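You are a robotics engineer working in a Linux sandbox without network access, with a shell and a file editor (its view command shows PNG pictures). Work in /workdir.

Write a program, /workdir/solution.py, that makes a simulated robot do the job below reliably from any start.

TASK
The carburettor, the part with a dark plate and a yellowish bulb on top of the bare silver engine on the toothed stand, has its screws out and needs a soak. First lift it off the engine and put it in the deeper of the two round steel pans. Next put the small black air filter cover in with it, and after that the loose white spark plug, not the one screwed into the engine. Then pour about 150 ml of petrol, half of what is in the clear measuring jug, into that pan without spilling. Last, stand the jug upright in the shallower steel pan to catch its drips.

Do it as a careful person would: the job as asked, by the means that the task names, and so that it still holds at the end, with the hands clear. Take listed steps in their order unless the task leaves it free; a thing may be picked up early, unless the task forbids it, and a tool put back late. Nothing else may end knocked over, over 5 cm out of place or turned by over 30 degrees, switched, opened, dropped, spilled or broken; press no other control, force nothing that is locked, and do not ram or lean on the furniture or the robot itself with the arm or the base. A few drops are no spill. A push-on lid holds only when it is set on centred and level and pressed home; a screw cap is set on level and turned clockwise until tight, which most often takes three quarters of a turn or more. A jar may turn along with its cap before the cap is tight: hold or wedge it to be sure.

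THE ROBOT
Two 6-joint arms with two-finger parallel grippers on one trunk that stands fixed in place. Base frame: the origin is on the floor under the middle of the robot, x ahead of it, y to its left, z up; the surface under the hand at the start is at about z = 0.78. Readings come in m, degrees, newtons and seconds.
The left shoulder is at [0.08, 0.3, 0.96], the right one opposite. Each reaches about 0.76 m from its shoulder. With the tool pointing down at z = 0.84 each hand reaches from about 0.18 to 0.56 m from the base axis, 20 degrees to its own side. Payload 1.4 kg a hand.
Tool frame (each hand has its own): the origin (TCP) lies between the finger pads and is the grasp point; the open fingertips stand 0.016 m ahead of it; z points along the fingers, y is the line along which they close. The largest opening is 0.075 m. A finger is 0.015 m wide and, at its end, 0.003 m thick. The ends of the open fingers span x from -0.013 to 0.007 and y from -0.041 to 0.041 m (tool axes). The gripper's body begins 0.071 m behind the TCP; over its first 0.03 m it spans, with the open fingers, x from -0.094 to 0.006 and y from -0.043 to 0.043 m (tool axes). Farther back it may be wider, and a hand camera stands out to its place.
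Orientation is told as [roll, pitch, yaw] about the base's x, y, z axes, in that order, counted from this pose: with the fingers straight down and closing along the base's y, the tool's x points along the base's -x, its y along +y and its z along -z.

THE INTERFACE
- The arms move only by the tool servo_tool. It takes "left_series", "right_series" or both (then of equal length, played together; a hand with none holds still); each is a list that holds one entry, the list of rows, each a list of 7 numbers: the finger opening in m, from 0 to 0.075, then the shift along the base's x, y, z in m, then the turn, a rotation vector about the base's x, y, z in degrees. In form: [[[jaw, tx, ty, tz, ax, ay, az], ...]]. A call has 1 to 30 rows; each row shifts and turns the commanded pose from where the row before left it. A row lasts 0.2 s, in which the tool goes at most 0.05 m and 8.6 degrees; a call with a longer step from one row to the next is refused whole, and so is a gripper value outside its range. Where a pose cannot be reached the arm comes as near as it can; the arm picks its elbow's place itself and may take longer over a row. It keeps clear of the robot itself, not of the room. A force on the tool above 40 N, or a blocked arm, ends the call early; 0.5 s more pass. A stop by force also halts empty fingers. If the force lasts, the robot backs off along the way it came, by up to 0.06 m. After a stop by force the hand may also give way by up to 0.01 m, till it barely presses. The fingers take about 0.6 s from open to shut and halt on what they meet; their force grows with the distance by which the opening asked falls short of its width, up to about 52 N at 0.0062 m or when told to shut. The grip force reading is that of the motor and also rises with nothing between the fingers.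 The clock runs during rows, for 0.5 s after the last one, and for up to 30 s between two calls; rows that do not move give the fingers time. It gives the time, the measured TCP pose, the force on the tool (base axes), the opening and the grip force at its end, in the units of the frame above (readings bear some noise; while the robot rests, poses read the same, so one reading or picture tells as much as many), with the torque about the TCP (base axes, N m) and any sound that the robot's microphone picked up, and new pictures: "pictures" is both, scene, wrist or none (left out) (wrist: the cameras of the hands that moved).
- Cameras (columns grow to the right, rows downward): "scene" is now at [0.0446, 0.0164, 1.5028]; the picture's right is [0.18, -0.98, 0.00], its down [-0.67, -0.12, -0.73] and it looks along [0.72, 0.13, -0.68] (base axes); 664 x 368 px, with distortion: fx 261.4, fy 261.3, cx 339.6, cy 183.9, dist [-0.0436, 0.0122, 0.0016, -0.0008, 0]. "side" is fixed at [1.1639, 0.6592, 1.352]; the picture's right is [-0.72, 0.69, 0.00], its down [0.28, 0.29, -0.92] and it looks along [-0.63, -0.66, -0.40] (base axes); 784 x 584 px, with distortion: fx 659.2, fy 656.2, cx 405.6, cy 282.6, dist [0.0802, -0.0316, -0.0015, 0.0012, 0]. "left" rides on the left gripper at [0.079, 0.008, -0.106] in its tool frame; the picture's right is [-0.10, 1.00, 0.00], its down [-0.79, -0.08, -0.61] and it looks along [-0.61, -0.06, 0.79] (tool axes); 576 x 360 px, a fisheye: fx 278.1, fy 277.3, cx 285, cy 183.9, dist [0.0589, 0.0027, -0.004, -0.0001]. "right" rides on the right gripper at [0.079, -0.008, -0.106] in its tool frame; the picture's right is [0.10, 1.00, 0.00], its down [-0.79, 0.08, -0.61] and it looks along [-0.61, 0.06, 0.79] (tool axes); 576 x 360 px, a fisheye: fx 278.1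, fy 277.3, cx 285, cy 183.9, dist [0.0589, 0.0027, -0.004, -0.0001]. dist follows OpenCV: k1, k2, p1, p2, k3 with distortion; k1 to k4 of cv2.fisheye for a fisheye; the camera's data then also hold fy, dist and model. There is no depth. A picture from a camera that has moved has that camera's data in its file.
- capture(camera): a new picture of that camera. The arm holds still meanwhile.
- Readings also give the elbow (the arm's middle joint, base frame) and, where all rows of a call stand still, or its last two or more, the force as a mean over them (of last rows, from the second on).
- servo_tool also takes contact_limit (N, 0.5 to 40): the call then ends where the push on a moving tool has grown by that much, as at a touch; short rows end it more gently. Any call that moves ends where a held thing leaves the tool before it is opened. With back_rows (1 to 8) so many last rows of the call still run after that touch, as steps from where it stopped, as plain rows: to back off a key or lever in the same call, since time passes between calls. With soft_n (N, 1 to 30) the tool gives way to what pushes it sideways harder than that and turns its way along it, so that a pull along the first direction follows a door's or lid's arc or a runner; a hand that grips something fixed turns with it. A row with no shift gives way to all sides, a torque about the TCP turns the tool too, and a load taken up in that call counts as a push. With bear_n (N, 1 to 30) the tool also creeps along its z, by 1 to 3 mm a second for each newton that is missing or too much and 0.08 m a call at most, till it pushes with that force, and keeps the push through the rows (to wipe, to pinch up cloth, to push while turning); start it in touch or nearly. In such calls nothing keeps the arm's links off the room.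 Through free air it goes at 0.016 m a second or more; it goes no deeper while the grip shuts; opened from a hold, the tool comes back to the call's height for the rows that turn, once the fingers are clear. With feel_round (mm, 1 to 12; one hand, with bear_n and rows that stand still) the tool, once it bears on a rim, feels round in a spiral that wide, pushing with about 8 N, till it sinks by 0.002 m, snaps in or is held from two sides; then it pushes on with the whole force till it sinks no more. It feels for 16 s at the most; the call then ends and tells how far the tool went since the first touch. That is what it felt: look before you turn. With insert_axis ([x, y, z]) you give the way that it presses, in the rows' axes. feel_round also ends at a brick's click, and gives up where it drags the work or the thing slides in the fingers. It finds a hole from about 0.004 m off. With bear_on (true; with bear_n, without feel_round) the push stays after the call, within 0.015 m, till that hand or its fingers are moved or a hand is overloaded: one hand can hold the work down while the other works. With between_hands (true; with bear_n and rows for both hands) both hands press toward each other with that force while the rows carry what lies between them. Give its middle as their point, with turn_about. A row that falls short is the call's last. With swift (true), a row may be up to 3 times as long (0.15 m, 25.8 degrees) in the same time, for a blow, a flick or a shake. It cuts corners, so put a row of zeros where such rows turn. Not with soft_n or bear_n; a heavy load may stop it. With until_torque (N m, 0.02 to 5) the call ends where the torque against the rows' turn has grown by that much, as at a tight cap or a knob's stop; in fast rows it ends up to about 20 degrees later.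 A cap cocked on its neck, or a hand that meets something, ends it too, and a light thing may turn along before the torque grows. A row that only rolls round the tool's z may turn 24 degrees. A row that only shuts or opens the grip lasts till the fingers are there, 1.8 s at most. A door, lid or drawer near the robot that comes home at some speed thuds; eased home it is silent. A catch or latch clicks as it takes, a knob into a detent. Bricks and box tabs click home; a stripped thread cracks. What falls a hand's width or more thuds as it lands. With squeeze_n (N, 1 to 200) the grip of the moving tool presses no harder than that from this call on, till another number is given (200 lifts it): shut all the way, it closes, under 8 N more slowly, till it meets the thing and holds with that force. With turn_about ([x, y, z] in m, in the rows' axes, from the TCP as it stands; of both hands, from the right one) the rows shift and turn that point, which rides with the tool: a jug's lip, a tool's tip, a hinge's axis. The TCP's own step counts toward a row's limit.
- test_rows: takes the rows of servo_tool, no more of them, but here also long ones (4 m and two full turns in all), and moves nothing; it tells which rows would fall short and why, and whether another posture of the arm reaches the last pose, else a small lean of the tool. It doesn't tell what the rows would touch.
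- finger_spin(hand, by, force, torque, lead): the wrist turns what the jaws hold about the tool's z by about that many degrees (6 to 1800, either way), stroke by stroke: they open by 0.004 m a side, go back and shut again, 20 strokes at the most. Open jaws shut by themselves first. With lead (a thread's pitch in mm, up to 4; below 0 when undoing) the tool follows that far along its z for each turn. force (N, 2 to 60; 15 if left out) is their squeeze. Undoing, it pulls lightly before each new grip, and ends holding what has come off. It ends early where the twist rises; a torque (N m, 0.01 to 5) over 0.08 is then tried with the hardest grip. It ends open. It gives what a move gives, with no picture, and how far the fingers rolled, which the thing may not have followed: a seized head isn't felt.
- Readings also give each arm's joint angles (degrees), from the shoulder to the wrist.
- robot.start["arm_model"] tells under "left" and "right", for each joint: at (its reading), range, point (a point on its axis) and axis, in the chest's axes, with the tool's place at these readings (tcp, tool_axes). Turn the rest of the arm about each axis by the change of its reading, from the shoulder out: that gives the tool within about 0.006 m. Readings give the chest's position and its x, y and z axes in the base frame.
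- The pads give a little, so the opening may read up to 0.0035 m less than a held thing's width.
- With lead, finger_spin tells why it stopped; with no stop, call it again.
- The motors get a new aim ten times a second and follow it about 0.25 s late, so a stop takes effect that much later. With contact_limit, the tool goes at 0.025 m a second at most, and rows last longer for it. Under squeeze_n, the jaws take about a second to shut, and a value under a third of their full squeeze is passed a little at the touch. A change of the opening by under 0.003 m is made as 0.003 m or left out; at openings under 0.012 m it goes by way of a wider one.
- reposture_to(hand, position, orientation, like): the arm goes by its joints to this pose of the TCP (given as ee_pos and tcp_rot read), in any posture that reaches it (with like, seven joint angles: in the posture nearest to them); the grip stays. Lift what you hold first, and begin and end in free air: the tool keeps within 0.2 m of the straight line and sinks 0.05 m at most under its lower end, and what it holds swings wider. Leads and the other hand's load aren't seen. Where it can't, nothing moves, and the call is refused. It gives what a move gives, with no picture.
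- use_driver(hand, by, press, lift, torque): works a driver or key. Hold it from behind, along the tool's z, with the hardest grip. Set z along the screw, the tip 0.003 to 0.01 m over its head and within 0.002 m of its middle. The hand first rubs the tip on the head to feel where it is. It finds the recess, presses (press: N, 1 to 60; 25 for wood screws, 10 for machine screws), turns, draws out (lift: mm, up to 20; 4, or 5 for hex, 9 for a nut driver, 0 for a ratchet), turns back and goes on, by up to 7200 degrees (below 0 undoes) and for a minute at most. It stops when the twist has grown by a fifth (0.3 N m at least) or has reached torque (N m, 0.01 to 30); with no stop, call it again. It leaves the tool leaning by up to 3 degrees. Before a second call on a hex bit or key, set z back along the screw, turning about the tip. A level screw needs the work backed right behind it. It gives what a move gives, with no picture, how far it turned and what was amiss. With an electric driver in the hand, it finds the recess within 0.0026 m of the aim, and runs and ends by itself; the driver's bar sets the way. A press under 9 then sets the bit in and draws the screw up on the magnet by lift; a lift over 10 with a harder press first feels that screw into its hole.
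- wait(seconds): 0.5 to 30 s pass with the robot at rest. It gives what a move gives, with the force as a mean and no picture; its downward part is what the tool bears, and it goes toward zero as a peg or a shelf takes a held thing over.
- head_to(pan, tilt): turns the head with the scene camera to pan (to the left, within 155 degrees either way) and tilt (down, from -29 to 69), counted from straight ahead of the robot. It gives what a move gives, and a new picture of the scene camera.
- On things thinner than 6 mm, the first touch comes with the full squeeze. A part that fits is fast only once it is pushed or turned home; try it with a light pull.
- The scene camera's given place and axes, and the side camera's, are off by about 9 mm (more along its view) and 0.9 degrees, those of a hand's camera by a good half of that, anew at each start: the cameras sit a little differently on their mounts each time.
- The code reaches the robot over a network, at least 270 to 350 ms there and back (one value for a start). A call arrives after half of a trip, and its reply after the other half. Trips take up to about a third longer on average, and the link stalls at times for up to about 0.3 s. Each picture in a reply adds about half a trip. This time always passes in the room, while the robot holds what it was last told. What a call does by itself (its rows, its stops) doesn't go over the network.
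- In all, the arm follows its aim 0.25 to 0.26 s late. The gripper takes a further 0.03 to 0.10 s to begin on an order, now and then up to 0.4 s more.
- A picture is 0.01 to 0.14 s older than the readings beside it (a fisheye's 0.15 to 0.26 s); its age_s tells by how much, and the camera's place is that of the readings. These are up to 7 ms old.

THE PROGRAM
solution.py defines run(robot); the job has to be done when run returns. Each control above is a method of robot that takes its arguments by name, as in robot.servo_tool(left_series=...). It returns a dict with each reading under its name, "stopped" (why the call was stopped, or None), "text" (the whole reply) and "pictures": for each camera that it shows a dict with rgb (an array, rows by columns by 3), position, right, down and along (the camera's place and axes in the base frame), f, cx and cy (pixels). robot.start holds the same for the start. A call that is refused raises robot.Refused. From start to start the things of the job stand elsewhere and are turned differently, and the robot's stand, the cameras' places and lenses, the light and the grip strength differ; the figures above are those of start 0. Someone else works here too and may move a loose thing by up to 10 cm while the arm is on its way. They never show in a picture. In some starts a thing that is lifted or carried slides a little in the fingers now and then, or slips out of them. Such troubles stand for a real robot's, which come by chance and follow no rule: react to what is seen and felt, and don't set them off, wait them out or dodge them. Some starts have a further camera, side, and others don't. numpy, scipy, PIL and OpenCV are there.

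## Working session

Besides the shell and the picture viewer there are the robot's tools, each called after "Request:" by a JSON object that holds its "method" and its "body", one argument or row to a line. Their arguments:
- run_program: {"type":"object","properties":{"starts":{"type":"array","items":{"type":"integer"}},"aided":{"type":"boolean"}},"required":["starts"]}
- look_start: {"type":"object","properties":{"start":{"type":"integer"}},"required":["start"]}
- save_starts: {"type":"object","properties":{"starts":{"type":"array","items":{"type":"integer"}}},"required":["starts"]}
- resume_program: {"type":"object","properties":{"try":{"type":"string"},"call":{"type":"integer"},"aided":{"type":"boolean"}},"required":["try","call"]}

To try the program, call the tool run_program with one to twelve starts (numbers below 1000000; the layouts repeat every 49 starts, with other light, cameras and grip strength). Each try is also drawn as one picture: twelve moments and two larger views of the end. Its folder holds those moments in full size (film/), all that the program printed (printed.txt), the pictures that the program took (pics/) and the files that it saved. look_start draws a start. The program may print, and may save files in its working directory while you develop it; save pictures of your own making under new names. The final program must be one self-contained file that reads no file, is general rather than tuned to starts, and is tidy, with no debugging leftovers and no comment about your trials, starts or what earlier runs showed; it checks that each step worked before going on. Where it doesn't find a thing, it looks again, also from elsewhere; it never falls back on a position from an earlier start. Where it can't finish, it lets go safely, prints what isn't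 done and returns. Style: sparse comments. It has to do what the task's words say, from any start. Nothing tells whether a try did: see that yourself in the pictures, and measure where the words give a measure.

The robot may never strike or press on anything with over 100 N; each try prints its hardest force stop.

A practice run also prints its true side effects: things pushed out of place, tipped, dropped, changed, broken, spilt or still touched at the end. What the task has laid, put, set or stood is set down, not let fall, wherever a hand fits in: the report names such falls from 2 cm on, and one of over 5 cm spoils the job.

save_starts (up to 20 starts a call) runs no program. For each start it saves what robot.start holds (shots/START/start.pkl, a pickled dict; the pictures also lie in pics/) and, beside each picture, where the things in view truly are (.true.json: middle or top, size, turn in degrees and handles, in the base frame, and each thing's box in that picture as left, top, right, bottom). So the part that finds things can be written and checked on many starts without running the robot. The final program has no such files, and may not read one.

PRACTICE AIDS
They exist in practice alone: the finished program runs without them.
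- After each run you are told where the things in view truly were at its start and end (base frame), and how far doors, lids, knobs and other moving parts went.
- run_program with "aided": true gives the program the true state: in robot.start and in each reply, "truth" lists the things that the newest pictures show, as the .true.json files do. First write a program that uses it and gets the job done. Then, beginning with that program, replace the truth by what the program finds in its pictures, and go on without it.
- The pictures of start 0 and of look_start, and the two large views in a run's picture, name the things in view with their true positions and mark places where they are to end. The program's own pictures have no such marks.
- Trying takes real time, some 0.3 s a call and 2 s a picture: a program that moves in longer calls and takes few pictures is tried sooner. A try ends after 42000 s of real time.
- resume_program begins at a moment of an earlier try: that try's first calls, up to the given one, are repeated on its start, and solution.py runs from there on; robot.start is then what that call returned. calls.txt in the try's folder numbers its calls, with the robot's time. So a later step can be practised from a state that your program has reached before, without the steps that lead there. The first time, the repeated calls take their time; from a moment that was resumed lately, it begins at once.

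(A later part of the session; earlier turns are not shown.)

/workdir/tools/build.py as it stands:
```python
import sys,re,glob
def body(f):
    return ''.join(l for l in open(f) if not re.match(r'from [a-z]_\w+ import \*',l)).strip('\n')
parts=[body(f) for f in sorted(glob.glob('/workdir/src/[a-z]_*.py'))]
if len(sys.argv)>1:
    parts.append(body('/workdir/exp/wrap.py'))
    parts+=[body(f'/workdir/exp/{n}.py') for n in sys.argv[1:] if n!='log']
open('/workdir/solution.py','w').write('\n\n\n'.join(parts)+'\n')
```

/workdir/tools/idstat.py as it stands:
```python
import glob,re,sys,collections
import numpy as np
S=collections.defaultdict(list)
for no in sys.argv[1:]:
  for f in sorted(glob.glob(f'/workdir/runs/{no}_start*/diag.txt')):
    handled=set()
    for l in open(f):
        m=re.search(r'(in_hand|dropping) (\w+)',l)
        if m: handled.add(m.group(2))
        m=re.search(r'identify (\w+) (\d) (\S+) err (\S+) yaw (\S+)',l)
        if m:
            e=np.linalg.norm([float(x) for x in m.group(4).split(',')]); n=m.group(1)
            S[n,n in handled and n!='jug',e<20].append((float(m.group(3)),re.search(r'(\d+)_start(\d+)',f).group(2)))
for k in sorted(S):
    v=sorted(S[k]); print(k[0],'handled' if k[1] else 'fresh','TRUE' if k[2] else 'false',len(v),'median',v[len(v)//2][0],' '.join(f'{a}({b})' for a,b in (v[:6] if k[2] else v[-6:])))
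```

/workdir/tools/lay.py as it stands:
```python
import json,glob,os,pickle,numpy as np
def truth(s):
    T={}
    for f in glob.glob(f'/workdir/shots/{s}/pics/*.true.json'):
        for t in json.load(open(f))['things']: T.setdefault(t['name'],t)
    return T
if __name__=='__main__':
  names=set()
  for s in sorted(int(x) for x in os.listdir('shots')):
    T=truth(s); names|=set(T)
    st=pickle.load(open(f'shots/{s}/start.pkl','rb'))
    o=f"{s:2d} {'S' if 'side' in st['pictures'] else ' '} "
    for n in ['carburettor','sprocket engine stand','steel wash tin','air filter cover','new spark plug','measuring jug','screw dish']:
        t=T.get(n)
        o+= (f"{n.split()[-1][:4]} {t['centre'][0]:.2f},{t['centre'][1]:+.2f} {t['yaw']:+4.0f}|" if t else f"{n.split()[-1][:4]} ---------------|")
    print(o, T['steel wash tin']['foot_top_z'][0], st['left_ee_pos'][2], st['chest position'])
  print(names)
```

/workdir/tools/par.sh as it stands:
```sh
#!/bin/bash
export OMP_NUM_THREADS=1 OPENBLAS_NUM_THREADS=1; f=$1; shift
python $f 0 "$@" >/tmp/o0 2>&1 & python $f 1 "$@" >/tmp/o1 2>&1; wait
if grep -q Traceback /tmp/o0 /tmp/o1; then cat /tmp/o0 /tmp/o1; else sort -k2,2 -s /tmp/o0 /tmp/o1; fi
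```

```bash
cd /workdir; python tools/build.py; awk 'length>120' solution.py; python tools/unused.py; time bash tools/par.sh tools/sim.py 30 33 | cut -c1-420; python tools/build.py diag; df -h /workdir | tail -1
```

```text
s 30 cpu 20 calls 171 rows 2193 pics 102 <carb p0 lean40 roll0 off0> ; carb@-11,9,27 y-170 t0 r64 ; <cover p0 lean30 roll0 off0> ; cover@-15,9,61 y180 t0 r54 ; <plug p0 lean25 roll-0 off0> ; plug@42,-18,23 y0 t78 r41 ; jug@-224,-62,73 y-41 t0 r34 ; jug@1,-20,88 y-70 t0 r30 ; |Done; poured about 150 of 300 ml.|
s 33 cpu 19 calls 172 rows 2155 pics 102 <carb p0 lean40 roll0 off0> ; carb@-13,2,25 y-150 t0 r71 ; <cover p0 lean30 roll0 off0> ; cover@-15,0,59 y40 t0 r50 ; <plug p0 lean25 roll-0 off0> ; plug@45,6,27 y-39 t78 r44 ; jug@-232,-158,73 y-169 t0 r40 ; jug@7,-16,88 y-50 t0 r28 ; |Done; poured about 150 of 300 ml.|
/dev/vda        252G  4.8G   77G   6% /
real	0m20.727s
user	0m39.670s
sys	0m0.406s
```

Request:
{"method": "run_program", "body": {
  "starts": [226,227,228,229,230,232,233,234,235,197],
  "aided": true
}}

```text
start 226: the program ran to its end; ended at 863 s after 340 calls; force stops 0; side effects: none; picture: runs/024_start226/film.png
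truly, at the start (base frame, m): carburettor middle [0.512, 0.174, 1.049], turned -125.0 degrees; steel wash tin middle [0.384, -0.079, 0.809], turned -83.0 degrees; air filter cover middle [0.355, 0.402, 0.793], turned -128.0 degrees; new spark plug middle [0.35, 0.284, 0.789], turned -90.0 degrees; measuring jug middle [0.466, -0.3, 0.852], turned 89.0 degrees; screw dish middle [0.705, -0.267, 0.801], turned 33.0 degrees; starter cup middle [0.491, 0.187, 0.982], turned to 0.0 degrees (shut 0.0, open 360.0); sprocket engine stand middle [0.507, 0.165, 0.85], turned -90.0 degrees; bare engine middle [0.506, 0.18, 0.985], turned -125.0 degrees; choke lever middle [0.483, 0.198, 1.059], turned to 0.0 degrees (shut 0.0, open 40.0); intake block middle [0.517, 0.159, 1.021], turned -125.0 degrees; primer bulb middle [0.499, 0.133, 1.046], slid to -0.0 (shut 0.0, open 0.006); stop switch wire middle [0.589, 0.237, 0.992]; throttle lever middle [0.531, 0.138, 1.046], turned to -0.0 degrees (shut 0.0, open 60.0); spark plug middle [0.571, 0.113, 0.97], turned -125.0 degrees
truly, at the end (base frame, m): carburettor middle [0.376, -0.076, 0.802], turned -169.0 degrees; steel wash tin middle [0.385, -0.079, 0.809], turned -83.0 degrees; air filter cover middle [0.363, -0.075, 0.834], turned -160.0 degrees; new spark plug middle [0.431, -0.083, 0.793], turned 82.0 degrees; measuring jug middle [0.707, -0.28, 0.866], turned -61.0 degrees; screw dish middle [0.705, -0.267, 0.801], turned 33.0 degrees
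truly, parts that move: starter cup turns from 0 (shut) to 360 (open) degrees: 0 at the start, 0 to 0 on the way, 0 at the end; choke lever turns from 0 (shut) to 40 (open) degrees: 0 at the start, 0 to 0 on the way, 0 at the end; primer bulb slides from 0 (shut) to 6 (open) mm: -0 at the start, -0 to -0 on the way, -0 at the end; throttle lever turns from 0 (shut) to 60 (open) degrees: -0 at the start, -0 to -0 on the way, -0 at the end
Done; poured about 156 of 295 ml.
cpu 136 real 4372

start 227: the program ran to its end; ended at 892 s after 350 calls; force stops 0; side effects: none; picture: runs/024_start227/film.png
truly, at the start (base frame, m): carburettor middle [0.512, 0.124, 1.049], turned -125.0 degrees; steel wash tin middle [0.384, -0.171, 0.809], turned -117.0 degrees; air filter cover middle [0.412, 0.383, 0.793], turned -27.0 degrees; new spark plug middle [0.35, 0.234, 0.789], turned -90.0 degrees; measuring jug middle [0.388, -0.438, 0.852], turned -41.0 degrees; screw dish middle [0.715, -0.31, 0.801], turned -46.0 degrees; starter cup middle [0.491, 0.137, 0.982], turned to 0.0 degrees (shut 0.0, open 360.0); sprocket engine stand middle [0.507, 0.115, 0.85], turned -90.0 degrees; bare engine middle [0.506, 0.13, 0.985], turned -125.0 degrees; choke lever middle [0.483, 0.148, 1.059], turned to 0.0 degrees (shut 0.0, open 40.0); stop switch wire middle [0.589, 0.187, 0.992]; intake block middle [0.517, 0.109, 1.021], turned -125.0 degrees; primer bulb middle [0.499, 0.083, 1.046], slid to -0.0 (shut 0.0, open 0.006); throttle lever middle [0.531, 0.088, 1.046], turned to -0.0 degrees (shut 0.0, open 60.0); spark plug middle [0.571, 0.063, 0.97], turned -125.0 degrees
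truly, at the end (base frame, m): carburettor middle [0.378, -0.168, 0.802], turned -170.0 degrees; steel wash tin middle [0.384, -0.171, 0.809], turned -118.0 degrees; air filter cover middle [0.369, -0.167, 0.834], turned -161.0 degrees; new spark plug middle [0.441, -0.179, 0.792], turned -110.0 degrees; measuring jug middle [0.718, -0.323, 0.866], turned -70.0 degrees; screw dish middle [0.715, -0.31, 0.801], turned -46.0 degrees; throttle lever middle [0.367, -0.208, 0.799], turned to -0.0 degrees (shut 0.0, open 60.0); primer bulb middle [0.341, -0.188, 0.799], slid to -0.0 (shut 0.0, open 0.006)
truly, parts that move: starter cup turns from 0 (shut) to 360 (open) degrees: 0 at the start, 0 to 0 on the way, 0 at the end; choke lever turns from 0 (shut) to 40 (open) degrees: 0 at the start, 0 to 0 on the way, 0 at the end; primer bulb slides from 0 (shut) to 6 (open) mm: -0 at the start, -0 to -0 on the way, -0 at the end; throttle lever turns from 0 (shut) to 60 (open) degrees: -0 at the start, -0 to -0 on the way, -0 at the end; toolbox hasp turns from 186 (shut) to 0 (open) degrees: -0 at the start, -0 to -0 on the way, -0 at the end
Done; poured about 155 of 297 ml.
cpu 153 real 4264

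start 228: the program ran to its end; ended at 1389 s after 492 calls; force stops 0; side effects: none; picture: runs/024_start228/film.png
truly, at the start (base frame, m): carburettor middle [0.562, 0.124, 1.049], turned -125.0 degrees; steel wash tin middle [0.466, -0.132, 0.809], turned 49.0 degrees; air filter cover middle [0.516, 0.382, 0.793], turned -118.0 degrees; new spark plug middle [0.4, 0.234, 0.789], turned -90.0 degrees; measuring jug middle [0.437, -0.445, 0.852], turned 174.0 degrees; screw dish middle [0.741, -0.157, 0.801], turned 179.0 degrees; starter cup middle [0.541, 0.137, 0.982], turned to 0.0 degrees (shut 0.0, open 360.0); sprocket engine stand middle [0.557, 0.115, 0.85], turned -90.0 degrees; bare engine middle [0.556, 0.13, 0.985], turned -125.0 degrees; choke lever middle [0.533, 0.148, 1.059], turned to 0.0 degrees (shut 0.0, open 40.0); intake block middle [0.567, 0.109, 1.021], turned -125.0 degrees; stop switch wire middle [0.639, 0.187, 0.992]; primer bulb middle [0.549, 0.083, 1.046], slid to -0.0 (shut 0.0, open 0.006); throttle lever middle [0.581, 0.088, 1.046], turned to -0.0 degrees (shut 0.0, open 60.0); spark plug middle [0.621, 0.063, 0.97], turned -125.0 degrees
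truly, at the end (base frame, m): carburettor middle [0.467, -0.133, 0.802], turned -173.0 degrees; steel wash tin middle [0.478, -0.131, 0.809], turned 41.0 degrees; air filter cover middle [0.457, -0.113, 0.833], turned -157.0 degrees; new spark plug middle [0.509, -0.166, 0.792], turned 70.0 degrees; measuring jug middle [0.747, -0.172, 0.866], turned -80.0 degrees; screw dish middle [0.741, -0.157, 0.801], turned 179.0 degrees
truly, parts that move: starter cup turns from 0 (shut) to 360 (open) degrees: 0 at the start, 0 to 0 on the way, 0 at the end; choke lever turns from 0 (shut) to 40 (open) degrees: 0 at the start, 0 to 0 on the way, 0 at the end; primer bulb slides from 0 (shut) to 6 (open) mm: -0 at the start, -0 to -0 on the way, -0 at the end; throttle lever turns from 0 (shut) to 60 (open) degrees: -0 at the start, -0 to -0 on the way, -0 at the end
Trouble: the carburettor is nowhere to be seen
Done; poured about 171 of 304 ml.
cpu 238 real 4403

start 229: the program ran to its end; ended at 920 s after 368 calls; force stops 0; side effects: none; picture: runs/024_start229/film.png
truly, at the start (base frame, m): carburettor middle [0.462, 0.174, 1.049], turned -125.0 degrees; steel wash tin middle [0.446, -0.076, 0.809], turned -125.0 degrees; air filter cover middle [0.299, 0.422, 0.793], turned -172.0 degrees; new spark plug middle [0.3, 0.284, 0.789], turned -90.0 degrees; measuring jug middle [0.417, -0.445, 0.852], turned 91.0 degrees; screw dish middle [0.629, -0.306, 0.801], turned -81.0 degrees; sprocket engine stand middle [0.457, 0.165, 0.85], turned -90.0 degrees; starter cup middle [0.441, 0.187, 0.982], turned to 0.0 degrees (shut 0.0, open 360.0); bare engine middle [0.456, 0.18, 0.985], turned -125.0 degrees; choke lever middle [0.433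, 0.198, 1.059], turned to 0.0 degrees (shut 0.0, open 40.0); intake block middle [0.467, 0.159, 1.021], turned -125.0 degrees; stop switch wire middle [0.539, 0.237, 0.992]; primer bulb middle [0.449, 0.133, 1.046], slid to -0.0 (shut 0.0, open 0.006); throttle lever middle [0.481, 0.138, 1.046], turned to -0.0 degrees (shut 0.0, open 60.0); spark plug middle [0.521, 0.113, 0.97], turned -125.0 degrees; oily cotton rag middle [0.562, -0.638, 0.794]
truly, at the end (base frame, m): carburettor middle [0.443, -0.073, 0.802], turned -149.0 degrees; steel wash tin middle [0.449, -0.076, 0.809], turned -126.0 degrees; air filter cover middle [0.434, -0.071, 0.834], turned 39.0 degrees; new spark plug middle [0.495, -0.068, 0.793], turned 67.0 degrees; measuring jug middle [0.633, -0.319, 0.866], turned -51.0 degrees; screw dish middle [0.629, -0.306, 0.801], turned -81.0 degrees; starter cup middle [0.441, 0.187, 0.982], turned to 0.0 degrees (shut 0.0, open 360.0); bare engine middle [0.456, 0.18, 0.985], turned -125.0 degrees
truly, parts that move: starter cup turns from 0 (shut) to 360 (open) degrees: 0 at the start, 0 to 0 on the way, 0 at the end; choke lever turns from 0 (shut) to 40 (open) degrees: 0 at the start, 0 to 0 on the way, 0 at the end; primer bulb slides from 0 (shut) to 6 (open) mm: -0 at the start, -0 to -0 on the way, -0 at the end; throttle lever turns from 0 (shut) to 60 (open) degrees: -0 at the start, -0 to -0 on the way, -0 at the end; toolbox hasp turns from 186 (shut) to 0 (open) degrees: -0 at the start, -0 to -0 on the way, -0 at the end
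Done; poured about 155 of 300 ml.
cpu 149 real 4333

start 230: the program ran to its end; ended at 871 s after 342 calls; force stops 0; side effects: none; picture: runs/024_start230/film.png
truly, at the start (base frame, m): carburettor middle [0.512, 0.224, 1.049], turned -125.0 degrees; steel wash tin middle [0.39, 0.002, 0.809], turned 177.0 degrees; air filter cover middle [0.365, 0.519, 0.793], turned -32.0 degrees; new spark plug middle [0.35, 0.334, 0.789], turned -90.0 degrees; measuring jug middle [0.529, -0.325, 0.852], turned 1.0 degrees; screw dish middle [0.639, -0.042, 0.801], turned 60.0 degrees; sprocket engine stand middle [0.507, 0.215, 0.85], turned -90.0 degrees; starter cup middle [0.491, 0.237, 0.982], turned to 0.0 degrees (shut 0.0, open 360.0); bare engine middle [0.506, 0.23, 0.985], turned -125.0 degrees; choke lever middle [0.483, 0.248, 1.059], turned to 0.0 degrees (shut 0.0, open 40.0); intake block middle [0.517, 0.209, 1.021], turned -125.0 degrees; primer bulb middle [0.499, 0.183, 1.046], slid to -0.0 (shut 0.0, open 0.006); throttle lever middle [0.531, 0.188, 1.046], turned to -0.0 degrees (shut 0.0, open 60.0); stop switch wire middle [0.589, 0.287, 0.992]; spark plug middle [0.571, 0.163, 0.97], turned -125.0 degrees; oily cotton rag middle [0.612, -0.588, 0.794]
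truly, at the end (base frame, m): carburettor middle [0.383, 0.006, 0.802], turned -162.0 degrees; steel wash tin middle [0.39, 0.002, 0.809], turned 177.0 degrees; air filter cover middle [0.375, 0.006, 0.834], turned -155.0 degrees; new spark plug middle [0.431, 0.009, 0.792], turned 36.0 degrees; measuring jug middle [0.644, -0.052, 0.866], turned -59.0 degrees; screw dish middle [0.639, -0.042, 0.801], turned 60.0 degrees; starter cup middle [0.491, 0.237, 0.982], turned to 0.0 degrees (shut 0.0, open 360.0); bare engine middle [0.506, 0.23, 0.985], turned -125.0 degrees
truly, parts that move: starter cup turns from 0 (shut) to 360 (open) degrees: 0 at the start, 0 to 0 on the way, 0 at the end; choke lever turns from 0 (shut) to 40 (open) degrees: 0 at the start, 0 to 0.8 on the way, 0.8 at the end; primer bulb slides from 0 (shut) to 6 (open) mm: -0 at the start, -0 to -0 on the way, -0 at the end; throttle lever turns from 0 (shut) to 60 (open) degrees: -0 at the start, -0 to -0 on the way, -0 at the end; toolbox hasp turns from 186 (shut) to 0 (open) degrees: -0 at the start, -0 to -0 on the way, -0 at the end
Done; poured about 160 of 295 ml.
cpu 146 real 4299

start 232: the program ran to its end; ended at 878 s after 336 calls; force stops 0; side effects: none; picture: runs/024_start232/film.png
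truly, at the start (base frame, m): carburettor middle [0.512, 0.224, 1.049], turned -125.0 degrees; steel wash tin middle [0.404, -0.039, 0.809], turned 84.0 degrees; air filter cover middle [0.34, 0.429, 0.793], turned -15.0 degrees; new spark plug middle [0.35, 0.334, 0.789], turned -90.0 degrees; measuring jug middle [0.368, -0.269, 0.852], turned -116.0 degrees; screw dish middle [0.714, -0.145, 0.801], turned -177.0 degrees; sprocket engine stand middle [0.507, 0.215, 0.85], turned -90.0 degrees; starter cup middle [0.491, 0.237, 0.982], turned to 0.0 degrees (shut 0.0, open 360.0); bare engine middle [0.506, 0.23, 0.985], turned -125.0 degrees; choke lever middle [0.483, 0.248, 1.059], turned to 0.0 degrees (shut 0.0, open 40.0); intake block middle [0.517, 0.209, 1.021], turned -125.0 degrees; primer bulb middle [0.499, 0.183, 1.046], slid to -0.0 (shut 0.0, open 0.006); throttle lever middle [0.531, 0.188, 1.046], turned to -0.0 degrees (shut 0.0, open 60.0); stop switch wire middle [0.589, 0.287, 0.992]; spark plug middle [0.571, 0.163, 0.97], turned -125.0 degrees; oily cotton rag middle [0.612, -0.588, 0.794]
truly, at the end (base frame, m): carburettor middle [0.399, -0.037, 0.802], turned -169.0 degrees; steel wash tin middle [0.404, -0.039, 0.809], turned 84.0 degrees; air filter cover middle [0.391, -0.037, 0.834], turned -160.0 degrees; new spark plug middle [0.454, -0.042, 0.793], turned -72.0 degrees; measuring jug middle [0.718, -0.154, 0.866], turned -62.0 degrees; screw dish middle [0.714, -0.145, 0.801], turned -176.0 degrees; starter cup middle [0.491, 0.237, 0.982], turned to 0.0 degrees (shut 0.0, open 360.0); bare engine middle [0.506, 0.23, 0.985], turned -125.0 degrees
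truly, parts that move: starter cup turns from 0 (shut) to 360 (open) degrees: 0 at the start, 0 to 0 on the way, 0 at the end; choke lever turns from 0 (shut) to 40 (open) degrees: 0 at the start, 0 to 0.1 on the way, 0.1 at the end; primer bulb slides from 0 (shut) to 6 (open) mm: -0 at the start, -0 to -0 on the way, -0 at the end; throttle lever turns from 0 (shut) to 60 (open) degrees: -0 at the start, -0 to -0 on the way, -0 at the end; toolbox hasp turns from 186 (shut) to 0 (open) degrees: -0 at the start, -0 to -0 on the way, -0 at the end
Done; poured about 155 of 304 ml.
cpu 154 real 4134

start 233: the program ran to its end; ended at 898 s after 343 calls; force stops 0; side effects: none; picture: runs/024_start233/film.png
truly, at the start (base frame, m): carburettor middle [0.512, 0.174, 1.049], turned -125.0 degrees; steel wash tin middle [0.404, -0.13, 0.809], turned 173.0 degrees; air filter cover middle [0.36, 0.402, 0.793], turned 160.0 degrees; new spark plug middle [0.35, 0.284, 0.789], turned -90.0 degrees; measuring jug middle [0.456, -0.386, 0.852], turned 39.0 degrees; screw dish middle [0.639, -0.098, 0.801], turned 139.0 degrees; starter cup middle [0.491, 0.187, 0.982], turned to 0.0 degrees (shut 0.0, open 360.0); sprocket engine stand middle [0.507, 0.165, 0.85], turned -90.0 degrees; bare engine middle [0.506, 0.18, 0.985], turned -125.0 degrees; choke lever middle [0.483, 0.198, 1.059], turned to 0.0 degrees (shut 0.0, open 40.0); intake block middle [0.517, 0.159, 1.021], turned -125.0 degrees; primer bulb middle [0.499, 0.133, 1.046], slid to -0.0 (shut 0.0, open 0.006); stop switch wire middle [0.589, 0.237, 0.992]; throttle lever middle [0.531, 0.138, 1.046], turned to -0.0 degrees (shut 0.0, open 60.0); spark plug middle [0.571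, 0.113, 0.97], turned -125.0 degrees
truly, at the end (base frame, m): carburettor middle [0.397, -0.125, 0.802], turned -165.0 degrees; steel wash tin middle [0.405, -0.131, 0.809], turned 173.0 degrees; air filter cover middle [0.384, -0.12, 0.834], turned 23.0 degrees; new spark plug middle [0.443, -0.161, 0.793], turned -1.0 degrees; measuring jug middle [0.644, -0.108, 0.866], turned -58.0 degrees; screw dish middle [0.639, -0.098, 0.801], turned 140.0 degrees
truly, parts that move: starter cup turns from 0 (shut) to 360 (open) degrees: 0 at the start, 0 to 0 on the way, 0 at the end; choke lever turns from 0 (shut) to 40 (open) degrees: 0 at the start, 0 to 0 on the way, 0 at the end; primer bulb slides from 0 (shut) to 6 (open) mm: -0 at the start, -0 to -0 on the way, -0 at the end; throttle lever turns from 0 (shut) to 60 (open) degrees: -0 at the start, -0 to -0 on the way, -0 at the end
Done; poured about 165 of 297 ml.
cpu 147 real 4277

start 234: the program ran to its end; ended at 896 s after 358 calls; force stops 0; side effects: none; picture: runs/024_start234/film.png
truly, at the start (base frame, m): carburettor middle [0.562, 0.124, 1.049], turned -125.0 degrees; steel wash tin middle [0.412, -0.143, 0.809], turned -90.0 degrees; air filter cover middle [0.493, 0.419, 0.793], turned 69.0 degrees; new spark plug middle [0.4, 0.234, 0.789], turned -90.0 degrees; measuring jug middle [0.422, -0.369, 0.852], turned 52.0 degrees; screw dish middle [0.759, -0.337, 0.801], turned -147.0 degrees; starter cup middle [0.541, 0.137, 0.982], turned to 0.0 degrees (shut 0.0, open 360.0); sprocket engine stand middle [0.557, 0.115, 0.85], turned -90.0 degrees; bare engine middle [0.556, 0.13, 0.985], turned -125.0 degrees; choke lever middle [0.533, 0.148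, 1.059], turned to 0.0 degrees (shut 0.0, open 40.0); stop switch wire middle [0.639, 0.187, 0.992]; intake block middle [0.567, 0.109, 1.021], turned -125.0 degrees; primer bulb middle [0.549, 0.083, 1.046], slid to -0.0 (shut 0.0, open 0.006); throttle lever middle [0.581, 0.088, 1.046], turned to -0.0 degrees (shut 0.0, open 60.0); spark plug middle [0.621, 0.063, 0.97], turned -125.0 degrees; oily cotton rag middle [0.662, -0.688, 0.794]
truly, at the end (base frame, m): carburettor middle [0.407, -0.143, 0.802], turned -170.0 degrees; steel wash tin middle [0.414, -0.144, 0.809], turned -89.0 degrees; air filter cover middle [0.392, -0.135, 0.834], turned 20.0 degrees; new spark plug middle [0.446, -0.162, 0.792], turned -56.0 degrees; measuring jug middle [0.759, -0.351, 0.866], turned -88.0 degrees; screw dish middle [0.759, -0.337, 0.801], turned -147.0 degrees
truly, parts that move: starter cup turns from 0 (shut) to 360 (open) degrees: 0 at the start, 0 to 0 on the way, 0 at the end; choke lever turns from 0 (shut) to 40 (open) degrees: 0 at the start, 0 to 0 on the way, 0 at the end; primer bulb slides from 0 (shut) to 6 (open) mm: -0 at the start, -0 to -0 on the way, -0 at the end; throttle lever turns from 0 (shut) to 60 (open) degrees: -0 at the start, -0 to -0 on the way, -0 at the end; toolbox hasp turns from 186 (shut) to 0 (open) degrees: -0 at the start, -0 to -0 on the way, -0 at the end
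Trouble: the air filter cover has been moved
Done; poured about 163 of 296 ml.
cpu 140 real 4151

start 235: the program ran to its end; ended at 878 s after 339 calls; force stops 0; side effects: none; picture: runs/024_start235/film.png
truly, at the start (base frame, m): carburettor middle [0.512, 0.124, 1.049], turned -125.0 degrees; steel wash tin middle [0.414, -0.169, 0.809], turned 2.0 degrees; air filter cover middle [0.485, 0.415, 0.793], turned -170.0 degrees; new spark plug middle [0.35, 0.234, 0.789], turned -90.0 degrees; measuring jug middle [0.548, -0.424, 0.852], turned -9.0 degrees; screw dish middle [0.69, -0.156, 0.801], turned -65.0 degrees; starter cup middle [0.491, 0.137, 0.982], turned to 0.0 degrees (shut 0.0, open 360.0); sprocket engine stand middle [0.507, 0.115, 0.85], turned -90.0 degrees; bare engine middle [0.506, 0.13, 0.985], turned -125.0 degrees; choke lever middle [0.483, 0.148, 1.059], turned to 0.0 degrees (shut 0.0, open 40.0); stop switch wire middle [0.589, 0.187, 0.992]; intake block middle [0.517, 0.109, 1.021], turned -125.0 degrees; primer bulb middle [0.499, 0.083, 1.046], slid to -0.0 (shut 0.0, open 0.006); throttle lever middle [0.531, 0.088, 1.046], turned to -0.0 degrees (shut 0.0, open 60.0); spark plug middle [0.571, 0.063, 0.97], turned -125.0 degrees
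truly, at the end (base frame, m): carburettor middle [0.409, -0.168, 0.802], turned -169.0 degrees; steel wash tin middle [0.416, -0.17, 0.809], turned 3.0 degrees; air filter cover middle [0.398, -0.164, 0.834], turned 20.0 degrees; new spark plug middle [0.457, -0.184, 0.792], turned -62.0 degrees; measuring jug middle [0.693, -0.166, 0.866], turned -59.0 degrees; screw dish middle [0.69, -0.156, 0.801], turned -65.0 degrees; throttle lever middle [0.399, -0.208, 0.799], turned to -0.0 degrees (shut 0.0, open 60.0); primer bulb middle [0.372, -0.188, 0.799], slid to -0.0 (shut 0.0, open 0.006)
truly, parts that move: starter cup turns from 0 (shut) to 360 (open) degrees: 0 at the start, 0 to 0 on the way, 0 at the end; choke lever turns from 0 (shut) to 40 (open) degrees: 0 at the start, 0 to 0.1 on the way, 0.1 at the end; primer bulb slides from 0 (shut) to 6 (open) mm: -0 at the start, -0 to -0 on the way, -0 at the end; throttle lever turns from 0 (shut) to 60 (open) degrees: -0 at the start, -0 to -0 on the way, -0 at the end; toolbox hasp turns from 186 (shut) to 0 (open) degrees: -0 at the start, -0 to -0 on the way, -0 at the end
Done; poured about 168 of 303 ml.
cpu 134 real 4031

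start 197: the program ran to its end; ended at 869 s after 343 calls; force stops 0; side effects: none; picture: runs/024_start197/film.png
truly, at the start (base frame, m): carburettor middle [0.462, 0.124, 1.049], turned -125.0 degrees; steel wash tin middle [0.325, -0.183, 0.809], turned -19.0 degrees; air filter cover middle [0.42, 0.426, 0.793], turned 168.0 degrees; new spark plug middle [0.3, 0.234, 0.789], turned -90.0 degrees; measuring jug middle [0.501, -0.484, 0.852], turned -32.0 degrees; screw dish middle [0.71, -0.244, 0.801], turned 180.0 degrees; sprocket engine stand middle [0.457, 0.115, 0.85], turned -90.0 degrees; starter cup middle [0.441, 0.137, 0.982], turned to 0.0 degrees (shut 0.0, open 360.0); bare engine middle [0.456, 0.13, 0.985], turned -125.0 degrees; stop switch wire middle [0.539, 0.187, 0.992]; choke lever middle [0.433, 0.148, 1.059], turned to 0.0 degrees (shut 0.0, open 40.0); intake block middle [0.467, 0.109, 1.021], turned -125.0 degrees; primer bulb middle [0.449, 0.083, 1.046], slid to -0.0 (shut 0.0, open 0.006); spark plug middle [0.521, 0.063, 0.97], turned -125.0 degrees; oily cotton rag middle [0.562, -0.688, 0.794]
truly, at the end (base frame, m): carburettor middle [0.322, -0.173, 0.802], turned -166.0 degrees; steel wash tin middle [0.33, -0.18, 0.809], turned -18.0 degrees; air filter cover middle [0.311, -0.169, 0.834], turned 23.0 degrees; new spark plug middle [0.373, -0.195, 0.793], turned -176.0 degrees; measuring jug middle [0.714, -0.249, 0.866], turned -59.0 degrees; screw dish middle [0.71, -0.244, 0.801], turned -180.0 degrees; throttle lever middle [0.313, -0.213, 0.799], turned to -0.0 degrees (shut 0.0, open 60.0); primer bulb middle [0.286, -0.195, 0.799], slid to -0.0 (shut 0.0, open 0.006)
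truly, parts that move: starter cup turns from 0 (shut) to 360 (open) degrees: 0 at the start, 0 to 0 on the way, 0 at the end; choke lever turns from 0 (shut) to 40 (open) degrees: 0 at the start, 0 to 0 on the way, 0 at the end; primer bulb slides from 0 (shut) to 6 (open) mm: -0 at the start, -0 to -0 on the way, -0 at the end; toolbox hasp turns from 186 (shut) to 0 (open) degrees: -0 at the start, -0 to -0 on the way, -0 at the end; throttle lever turns from 0 (shut) to 60 (open) degrees: -0 at the start, -0 to -0 on the way, -0 at the end; teal pliers handle turns from 0 (shut) to 32 (open) degrees: -0 at the start, -0 to -0 on the way, -0 at the end; red pliers handle turns from 0 (shut) to 32 (open) degrees: 0 at the start, 0 to 0 on the way, 0 at the end
Done; poured about 146 of 307 ml.
cpu 147 real 4079
```

```bash
cd /workdir; cut -c1-140 runs/024_start228/diag.txt; python tools/idstat.py 024; grep -h petrol runs/024*/diag.txt | cut -c1-30 | paste - - 
```

```text
[48] identify tin 3 0.28 err 1,-16,-0 yaw 0 tilt 1/0 guess err 2,0,-1 yaw 0 tilt 0/0 1s
[59] identify carb 3 0.11 err 4,-3,3 yaw -2 tilt 0/0 guess err -2,-1,1 yaw 5 tilt 0/0 2s
[69] identify carb 3 0.11 err 5,-3,3 yaw -3 tilt 0/0 guess err -2,-1,1 yaw 5 tilt 0/0 2s
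[77] identify carb 3 -0.91 err -164,-724,-4 yaw 126 tilt 0/0 guess err -151,-724,1 yaw 109 tilt 0/0 2s
[85] identify carb 3 -0.42 err -179,-60,4 yaw 138 tilt 0/0 guess err -209,-87,1 yaw -155 tilt 0/0 2s
[95] identify carb 3 0.11 err 4,-3,3 yaw -2 tilt 0/0 guess err -2,-0,1 yaw 5 tilt 0/0 2s
[101] identify carb 3 -0.07 err -67,-67,-2 yaw -80 tilt 0/0 guess err -69,-74,1 yaw -83 tilt 0/0 2s
[108] identify carb 3 -0.48 err -183,-74,2 yaw 84 tilt 0/0 guess err -209,-75,1 yaw -155 tilt 0/0 2s
[118] identify carb 3 0.08 err 11,-6,0 yaw -3 tilt 0/0 guess err -1,-0,1 yaw -3 tilt 0/0 2s
[126] identify carb 3 -1.07 err -123,-756,4 yaw 161 tilt 1/0 guess err -111,-768,1 yaw -155 tilt 0/0 2s
[134] identify carb 3 -0.09 err -118,-37,3 yaw 79 tilt 0/0 guess err -139,-61,1 yaw 61 tilt 0/0 2s
[134] Trouble: the carburettor is nowhere to be seen
[146] identify carb 3 0.25 err -7,3,10 yaw 2 tilt 1/0 guess err -2,-1,1 yaw 5 tilt 0/0 2s
[156] identify carb 3 0.26 err -7,4,10 yaw 4 tilt 1/0 guess err -2,-1,1 yaw 5 tilt 0/0 2s
[164] identify carb 3 -1.06 err -130,-748,3 yaw 162 tilt 0/0 guess err -119,-760,1 yaw -179 tilt 0/0 2s
[172] identify carb 3 -0.40 err -186,-69,-2 yaw 96 tilt 0/0 guess err -209,-87,1 yaw -155 tilt 0/0 2s
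[182] track carb False was err -7,4,10 yaw 4 tilt 1/0 now err -4,0,8 yaw 1 tilt 1/0 1s
[189] track carb False was err -4,0,8 yaw 1 tilt 1/0 now err -0,-4,7 yaw 0 tilt 1/0 1s
[198] in_hand carb was err -5,-4,7 yaw -2 tilt 3/2 now err 3,-6,8 yaw -1 tilt 3/2 w 0.0589 1s
[204] in_hand carb was err 4,-15,13 yaw -1 tilt 0/0 now err 4,-15,13 yaw -1 tilt 0/0 w 0.0589 1s
[205] track tin False was err 1,-16,-0 yaw 0 tilt 1/0 now err 4,-26,4 yaw 0 tilt 1/0 2s
[210] release carb [-11.   9.  30.]
[215] after carb 2 0.21 was err 4,-17,13 yaw -2 tilt 0/0 now err -5,-0,12 yaw 4 tilt 8/0
[216] identify carb 2 0.16 err -5,1,13 yaw 5 tilt 8/0 guess err 4,-17,13 yaw -2 tilt 0/0 24s
[227] identify cover 3 0.47 err 1,2,1 yaw -1 tilt 1/0 guess err 1,2,0 yaw -2 tilt 0/0 1s
[233] track cover False was err 1,2,1 yaw -1 tilt 1/0 now err 3,1,1 yaw -0 tilt 1/0 1s
[237] track cover False was err 3,1,1 yaw -0 tilt 1/0 now err 3,-1,1 yaw -0 tilt 1/0 1s
[244] in_hand cover was err 7,-5,4 yaw -2 tilt 2/1 now err 8,-6,3 yaw -3 tilt 2/1 w 0.0618 0s
[252] in_hand cover was err 0,-11,8 yaw -3 tilt 0/1 now err -0,-9,9 yaw -7 tilt 5/1 w 0.0618 1s
[253] track tin False was err 4,-26,4 yaw 0 tilt 1/0 now err 1,-12,5 yaw 0 tilt 1/0 1s
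[261] release cover [-23.  23.  72.]
[266] after cover 2 0.27 was err -2,-7,25 yaw -8 tilt 0/4 now err 1,4,7 yaw -3 tilt 5/4
[267] identify cover 2 0.23 err -11,24,24 yaw 105 tilt 138/4 guess err -2,-7,25 yaw -8 tilt 0/4 14s
[278] identify plug 3 0.39 err 1,2,1 yaw -2 tilt 90/90 guess err 4,-2,1 yaw 0 tilt 90/90 1s
[283] track plug False was err 1,2,1 yaw -2 tilt 90/90 now err 1,2,1 yaw -2 tilt 90/90 1s
[287] track plug False was err 1,2,1 yaw -2 tilt 90/90 now err 1,2,1 yaw -2 tilt 90/90 1s
[303] track tin False was err 1,-12,5 yaw 0 tilt 1/0 now err 1,-12,5 yaw 0 tilt 1/0 1s
[316] track tin False was err -9,-14,5 yaw 0 tilt 1/0 now err -9,-14,5 yaw 0 tilt 1/0 1s
[323] release plug [ 41. -12.  33.]
[328] after plug 2 0.24 was err -0,10,27 yaw -74 tilt 101/103 now err -1,22,28 yaw -78 tilt 103/103
[339] identify dish 3 0.20 err 19,-5,-1 yaw 0 tilt 0/0 guess err 3,1,-1 yaw 0 tilt 0/0 0s
[349] identify dish 3 0.29 err 8,1,0 yaw 0 tilt 1/0 guess err 3,1,-1 yaw 0 tilt 0/0 1s
[359] identify tin 3 0.51 err 2,-2,-0 yaw 0 tilt 1/0 guess err 2,-1,-1 yaw 0 tilt 0/0 1s
[368] identify jug 3 0.32 err 2,-1,1 yaw -0 tilt 0/0 guess err 17,-18,0 yaw 90 tilt 0/0 2s
[373] track jug False was err 2,-1,1 yaw -0 tilt 0/0 now err 2,2,2 yaw 1 tilt 0/0 1s
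[380] track jug False was err 2,2,2 yaw 1 tilt 0/0 now err 2,2,2 yaw 1 tilt 0/0 1s
[395] release jug [-292. -311.   76.]
[404] identify jug 3 0.45 err 1,-2,1 yaw 0 tilt 0/0 guess err 0,-4,0 yaw -8 tilt 0/0 2s
[410] track jug False was err 1,-2,1 yaw 0 tilt 0/0 now err 5,-4,-2 yaw -1 tilt 0/0 2s
[414] track jug False was err 5,-4,-2 yaw -1 tilt 0/0 now err 5,-2,-1 yaw -1 tilt 0/0 2s
[421] in_hand jug was err 3,-3,-1 yaw -4 tilt 3/4 now err 5,-3,-1 yaw -4 tilt 4/4 w 0.0097 0s
[424] track tin False was err 2,-2,-0 yaw 0 tilt 1/0 now err 2,-2,-0 yaw 0 tilt 1/0 1s
[436] in_hand jug was err 5,-3,2 yaw -7 tilt 46/46 now err 6,-2,2 yaw -4 tilt 45/46 w 0.0097 2s
[436] petrol 0.46 304 3s {'tilt': 46}
[440] track tin False was err 2,-2,-0 yaw 0 tilt 1/0 now err 2,-2,-0 yaw 0 tilt 1/0 1s
[440] in_hand jug was err 6,-4,1 yaw -3 tilt 50/51 now err 6,-3,1 yaw -3 tilt 50/51 w 0.0097 1s
[457] in_hand jug was err 4,-4,-1 yaw -1 tilt 24/25 now err 5,-4,-0 yaw -1 tilt 24/25 w 0.0095 2s
[457] petrol 0.40 128 3s {'tilt': 25}
[469] in_hand jug was err 5,-2,1 yaw -1 tilt 44/44 now err 5,-2,1 yaw -1 tilt 44/44 w 0.0095 2s
[469] petrol 0.41 133 3s {'tilt': 44}
[476] in_hand jug was err 2,1,1 yaw -1 tilt 1/1 now err 1,1,0 yaw -1 tilt 1/1 w 0.0095 1s
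[477] track dish False was err 8,1,0 yaw 0 tilt 1/0 now err 8,1,0 yaw 0 tilt 1/0 1s
[484] release jug [ -4. -22.  87.]
[492] after jug 3 0.31 was err -3,-0,2 yaw -4 tilt 0/0 now err 3,-1,1 yaw 0 tilt 1/0
[492] Done; poured about 171 of 304 ml.
[492] cpu 238 real 4403
carb fresh false 8 median -0.42 -0.91(228) -0.48(228) -0.42(228) -0.4(228) -0.09(228) -0.07(228)
carb fresh TRUE 15 median 0.36 0.08(228) 0.11(228) 0.11(228) 0.11(228) 0.25(228) 0.26(228)
carb handled TRUE 1 median 0.16 0.16(228)
cover fresh TRUE 11 median 0.54 0.46(234) 0.47(228) 0.5(233) 0.5(234) 0.54(197) 0.54(226)
cover handled false 1 median 0.23 0.23(228)
cover handled TRUE 5 median 0.33 0.3(232) 0.31(233) 0.33(197) 0.35(230) 0.38(227)
dish fresh TRUE 11 median 0.34 0.2(228) 0.29(228) 0.3(234) 0.33(227) 0.34(197) 0.34(229)
jug fresh TRUE 21 median 0.34 0.26(235) 0.29(230) 0.3(234) 0.31(197) 0.31(233) 0.32(227)
plug fresh TRUE 10 median 0.47 0.39(228) 0.43(232) 0.44(233) 0.46(235) 0.47(197) 0.47(226)
tin fresh TRUE 20 median 0.5 0.28(228) 0.45(235) 0.46(227) 0.47(197) 0.48(232) 0.48(233)
[302] petrol 0.37 307 4s {'til	[324] petrol 0.46 161 3s {'til
[296] petrol 0.60 295 4s {'til	[318] petrol 0.59 139 3s {'til
[306] petrol 0.56 297 4s {'til	[328] petrol 0.54 141 3s {'til
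[436] petrol 0.46 304 3s {'til	[457] petrol 0.40 128 3s {'til
[469] petrol 0.41 133 3s {'til	[324] petrol 0.57 300 4s {'til
[345] petrol 0.55 145 3s {'til	[293] petrol 0.44 295 4s {'til
[319] petrol 0.37 135 3s {'til	[294] petrol 0.44 304 4s {'til
[315] petrol 0.47 149 3s {'til	[300] petrol 0.43 297 4s {'til
[321] petrol 0.39 132 3s {'til	[315] petrol 0.60 296 4s {'til
[337] petrol 0.56 132 3s {'til	[295] petrol 0.49 303 4s {'til
[315] petrol 0.37 135 4s {'til	
```

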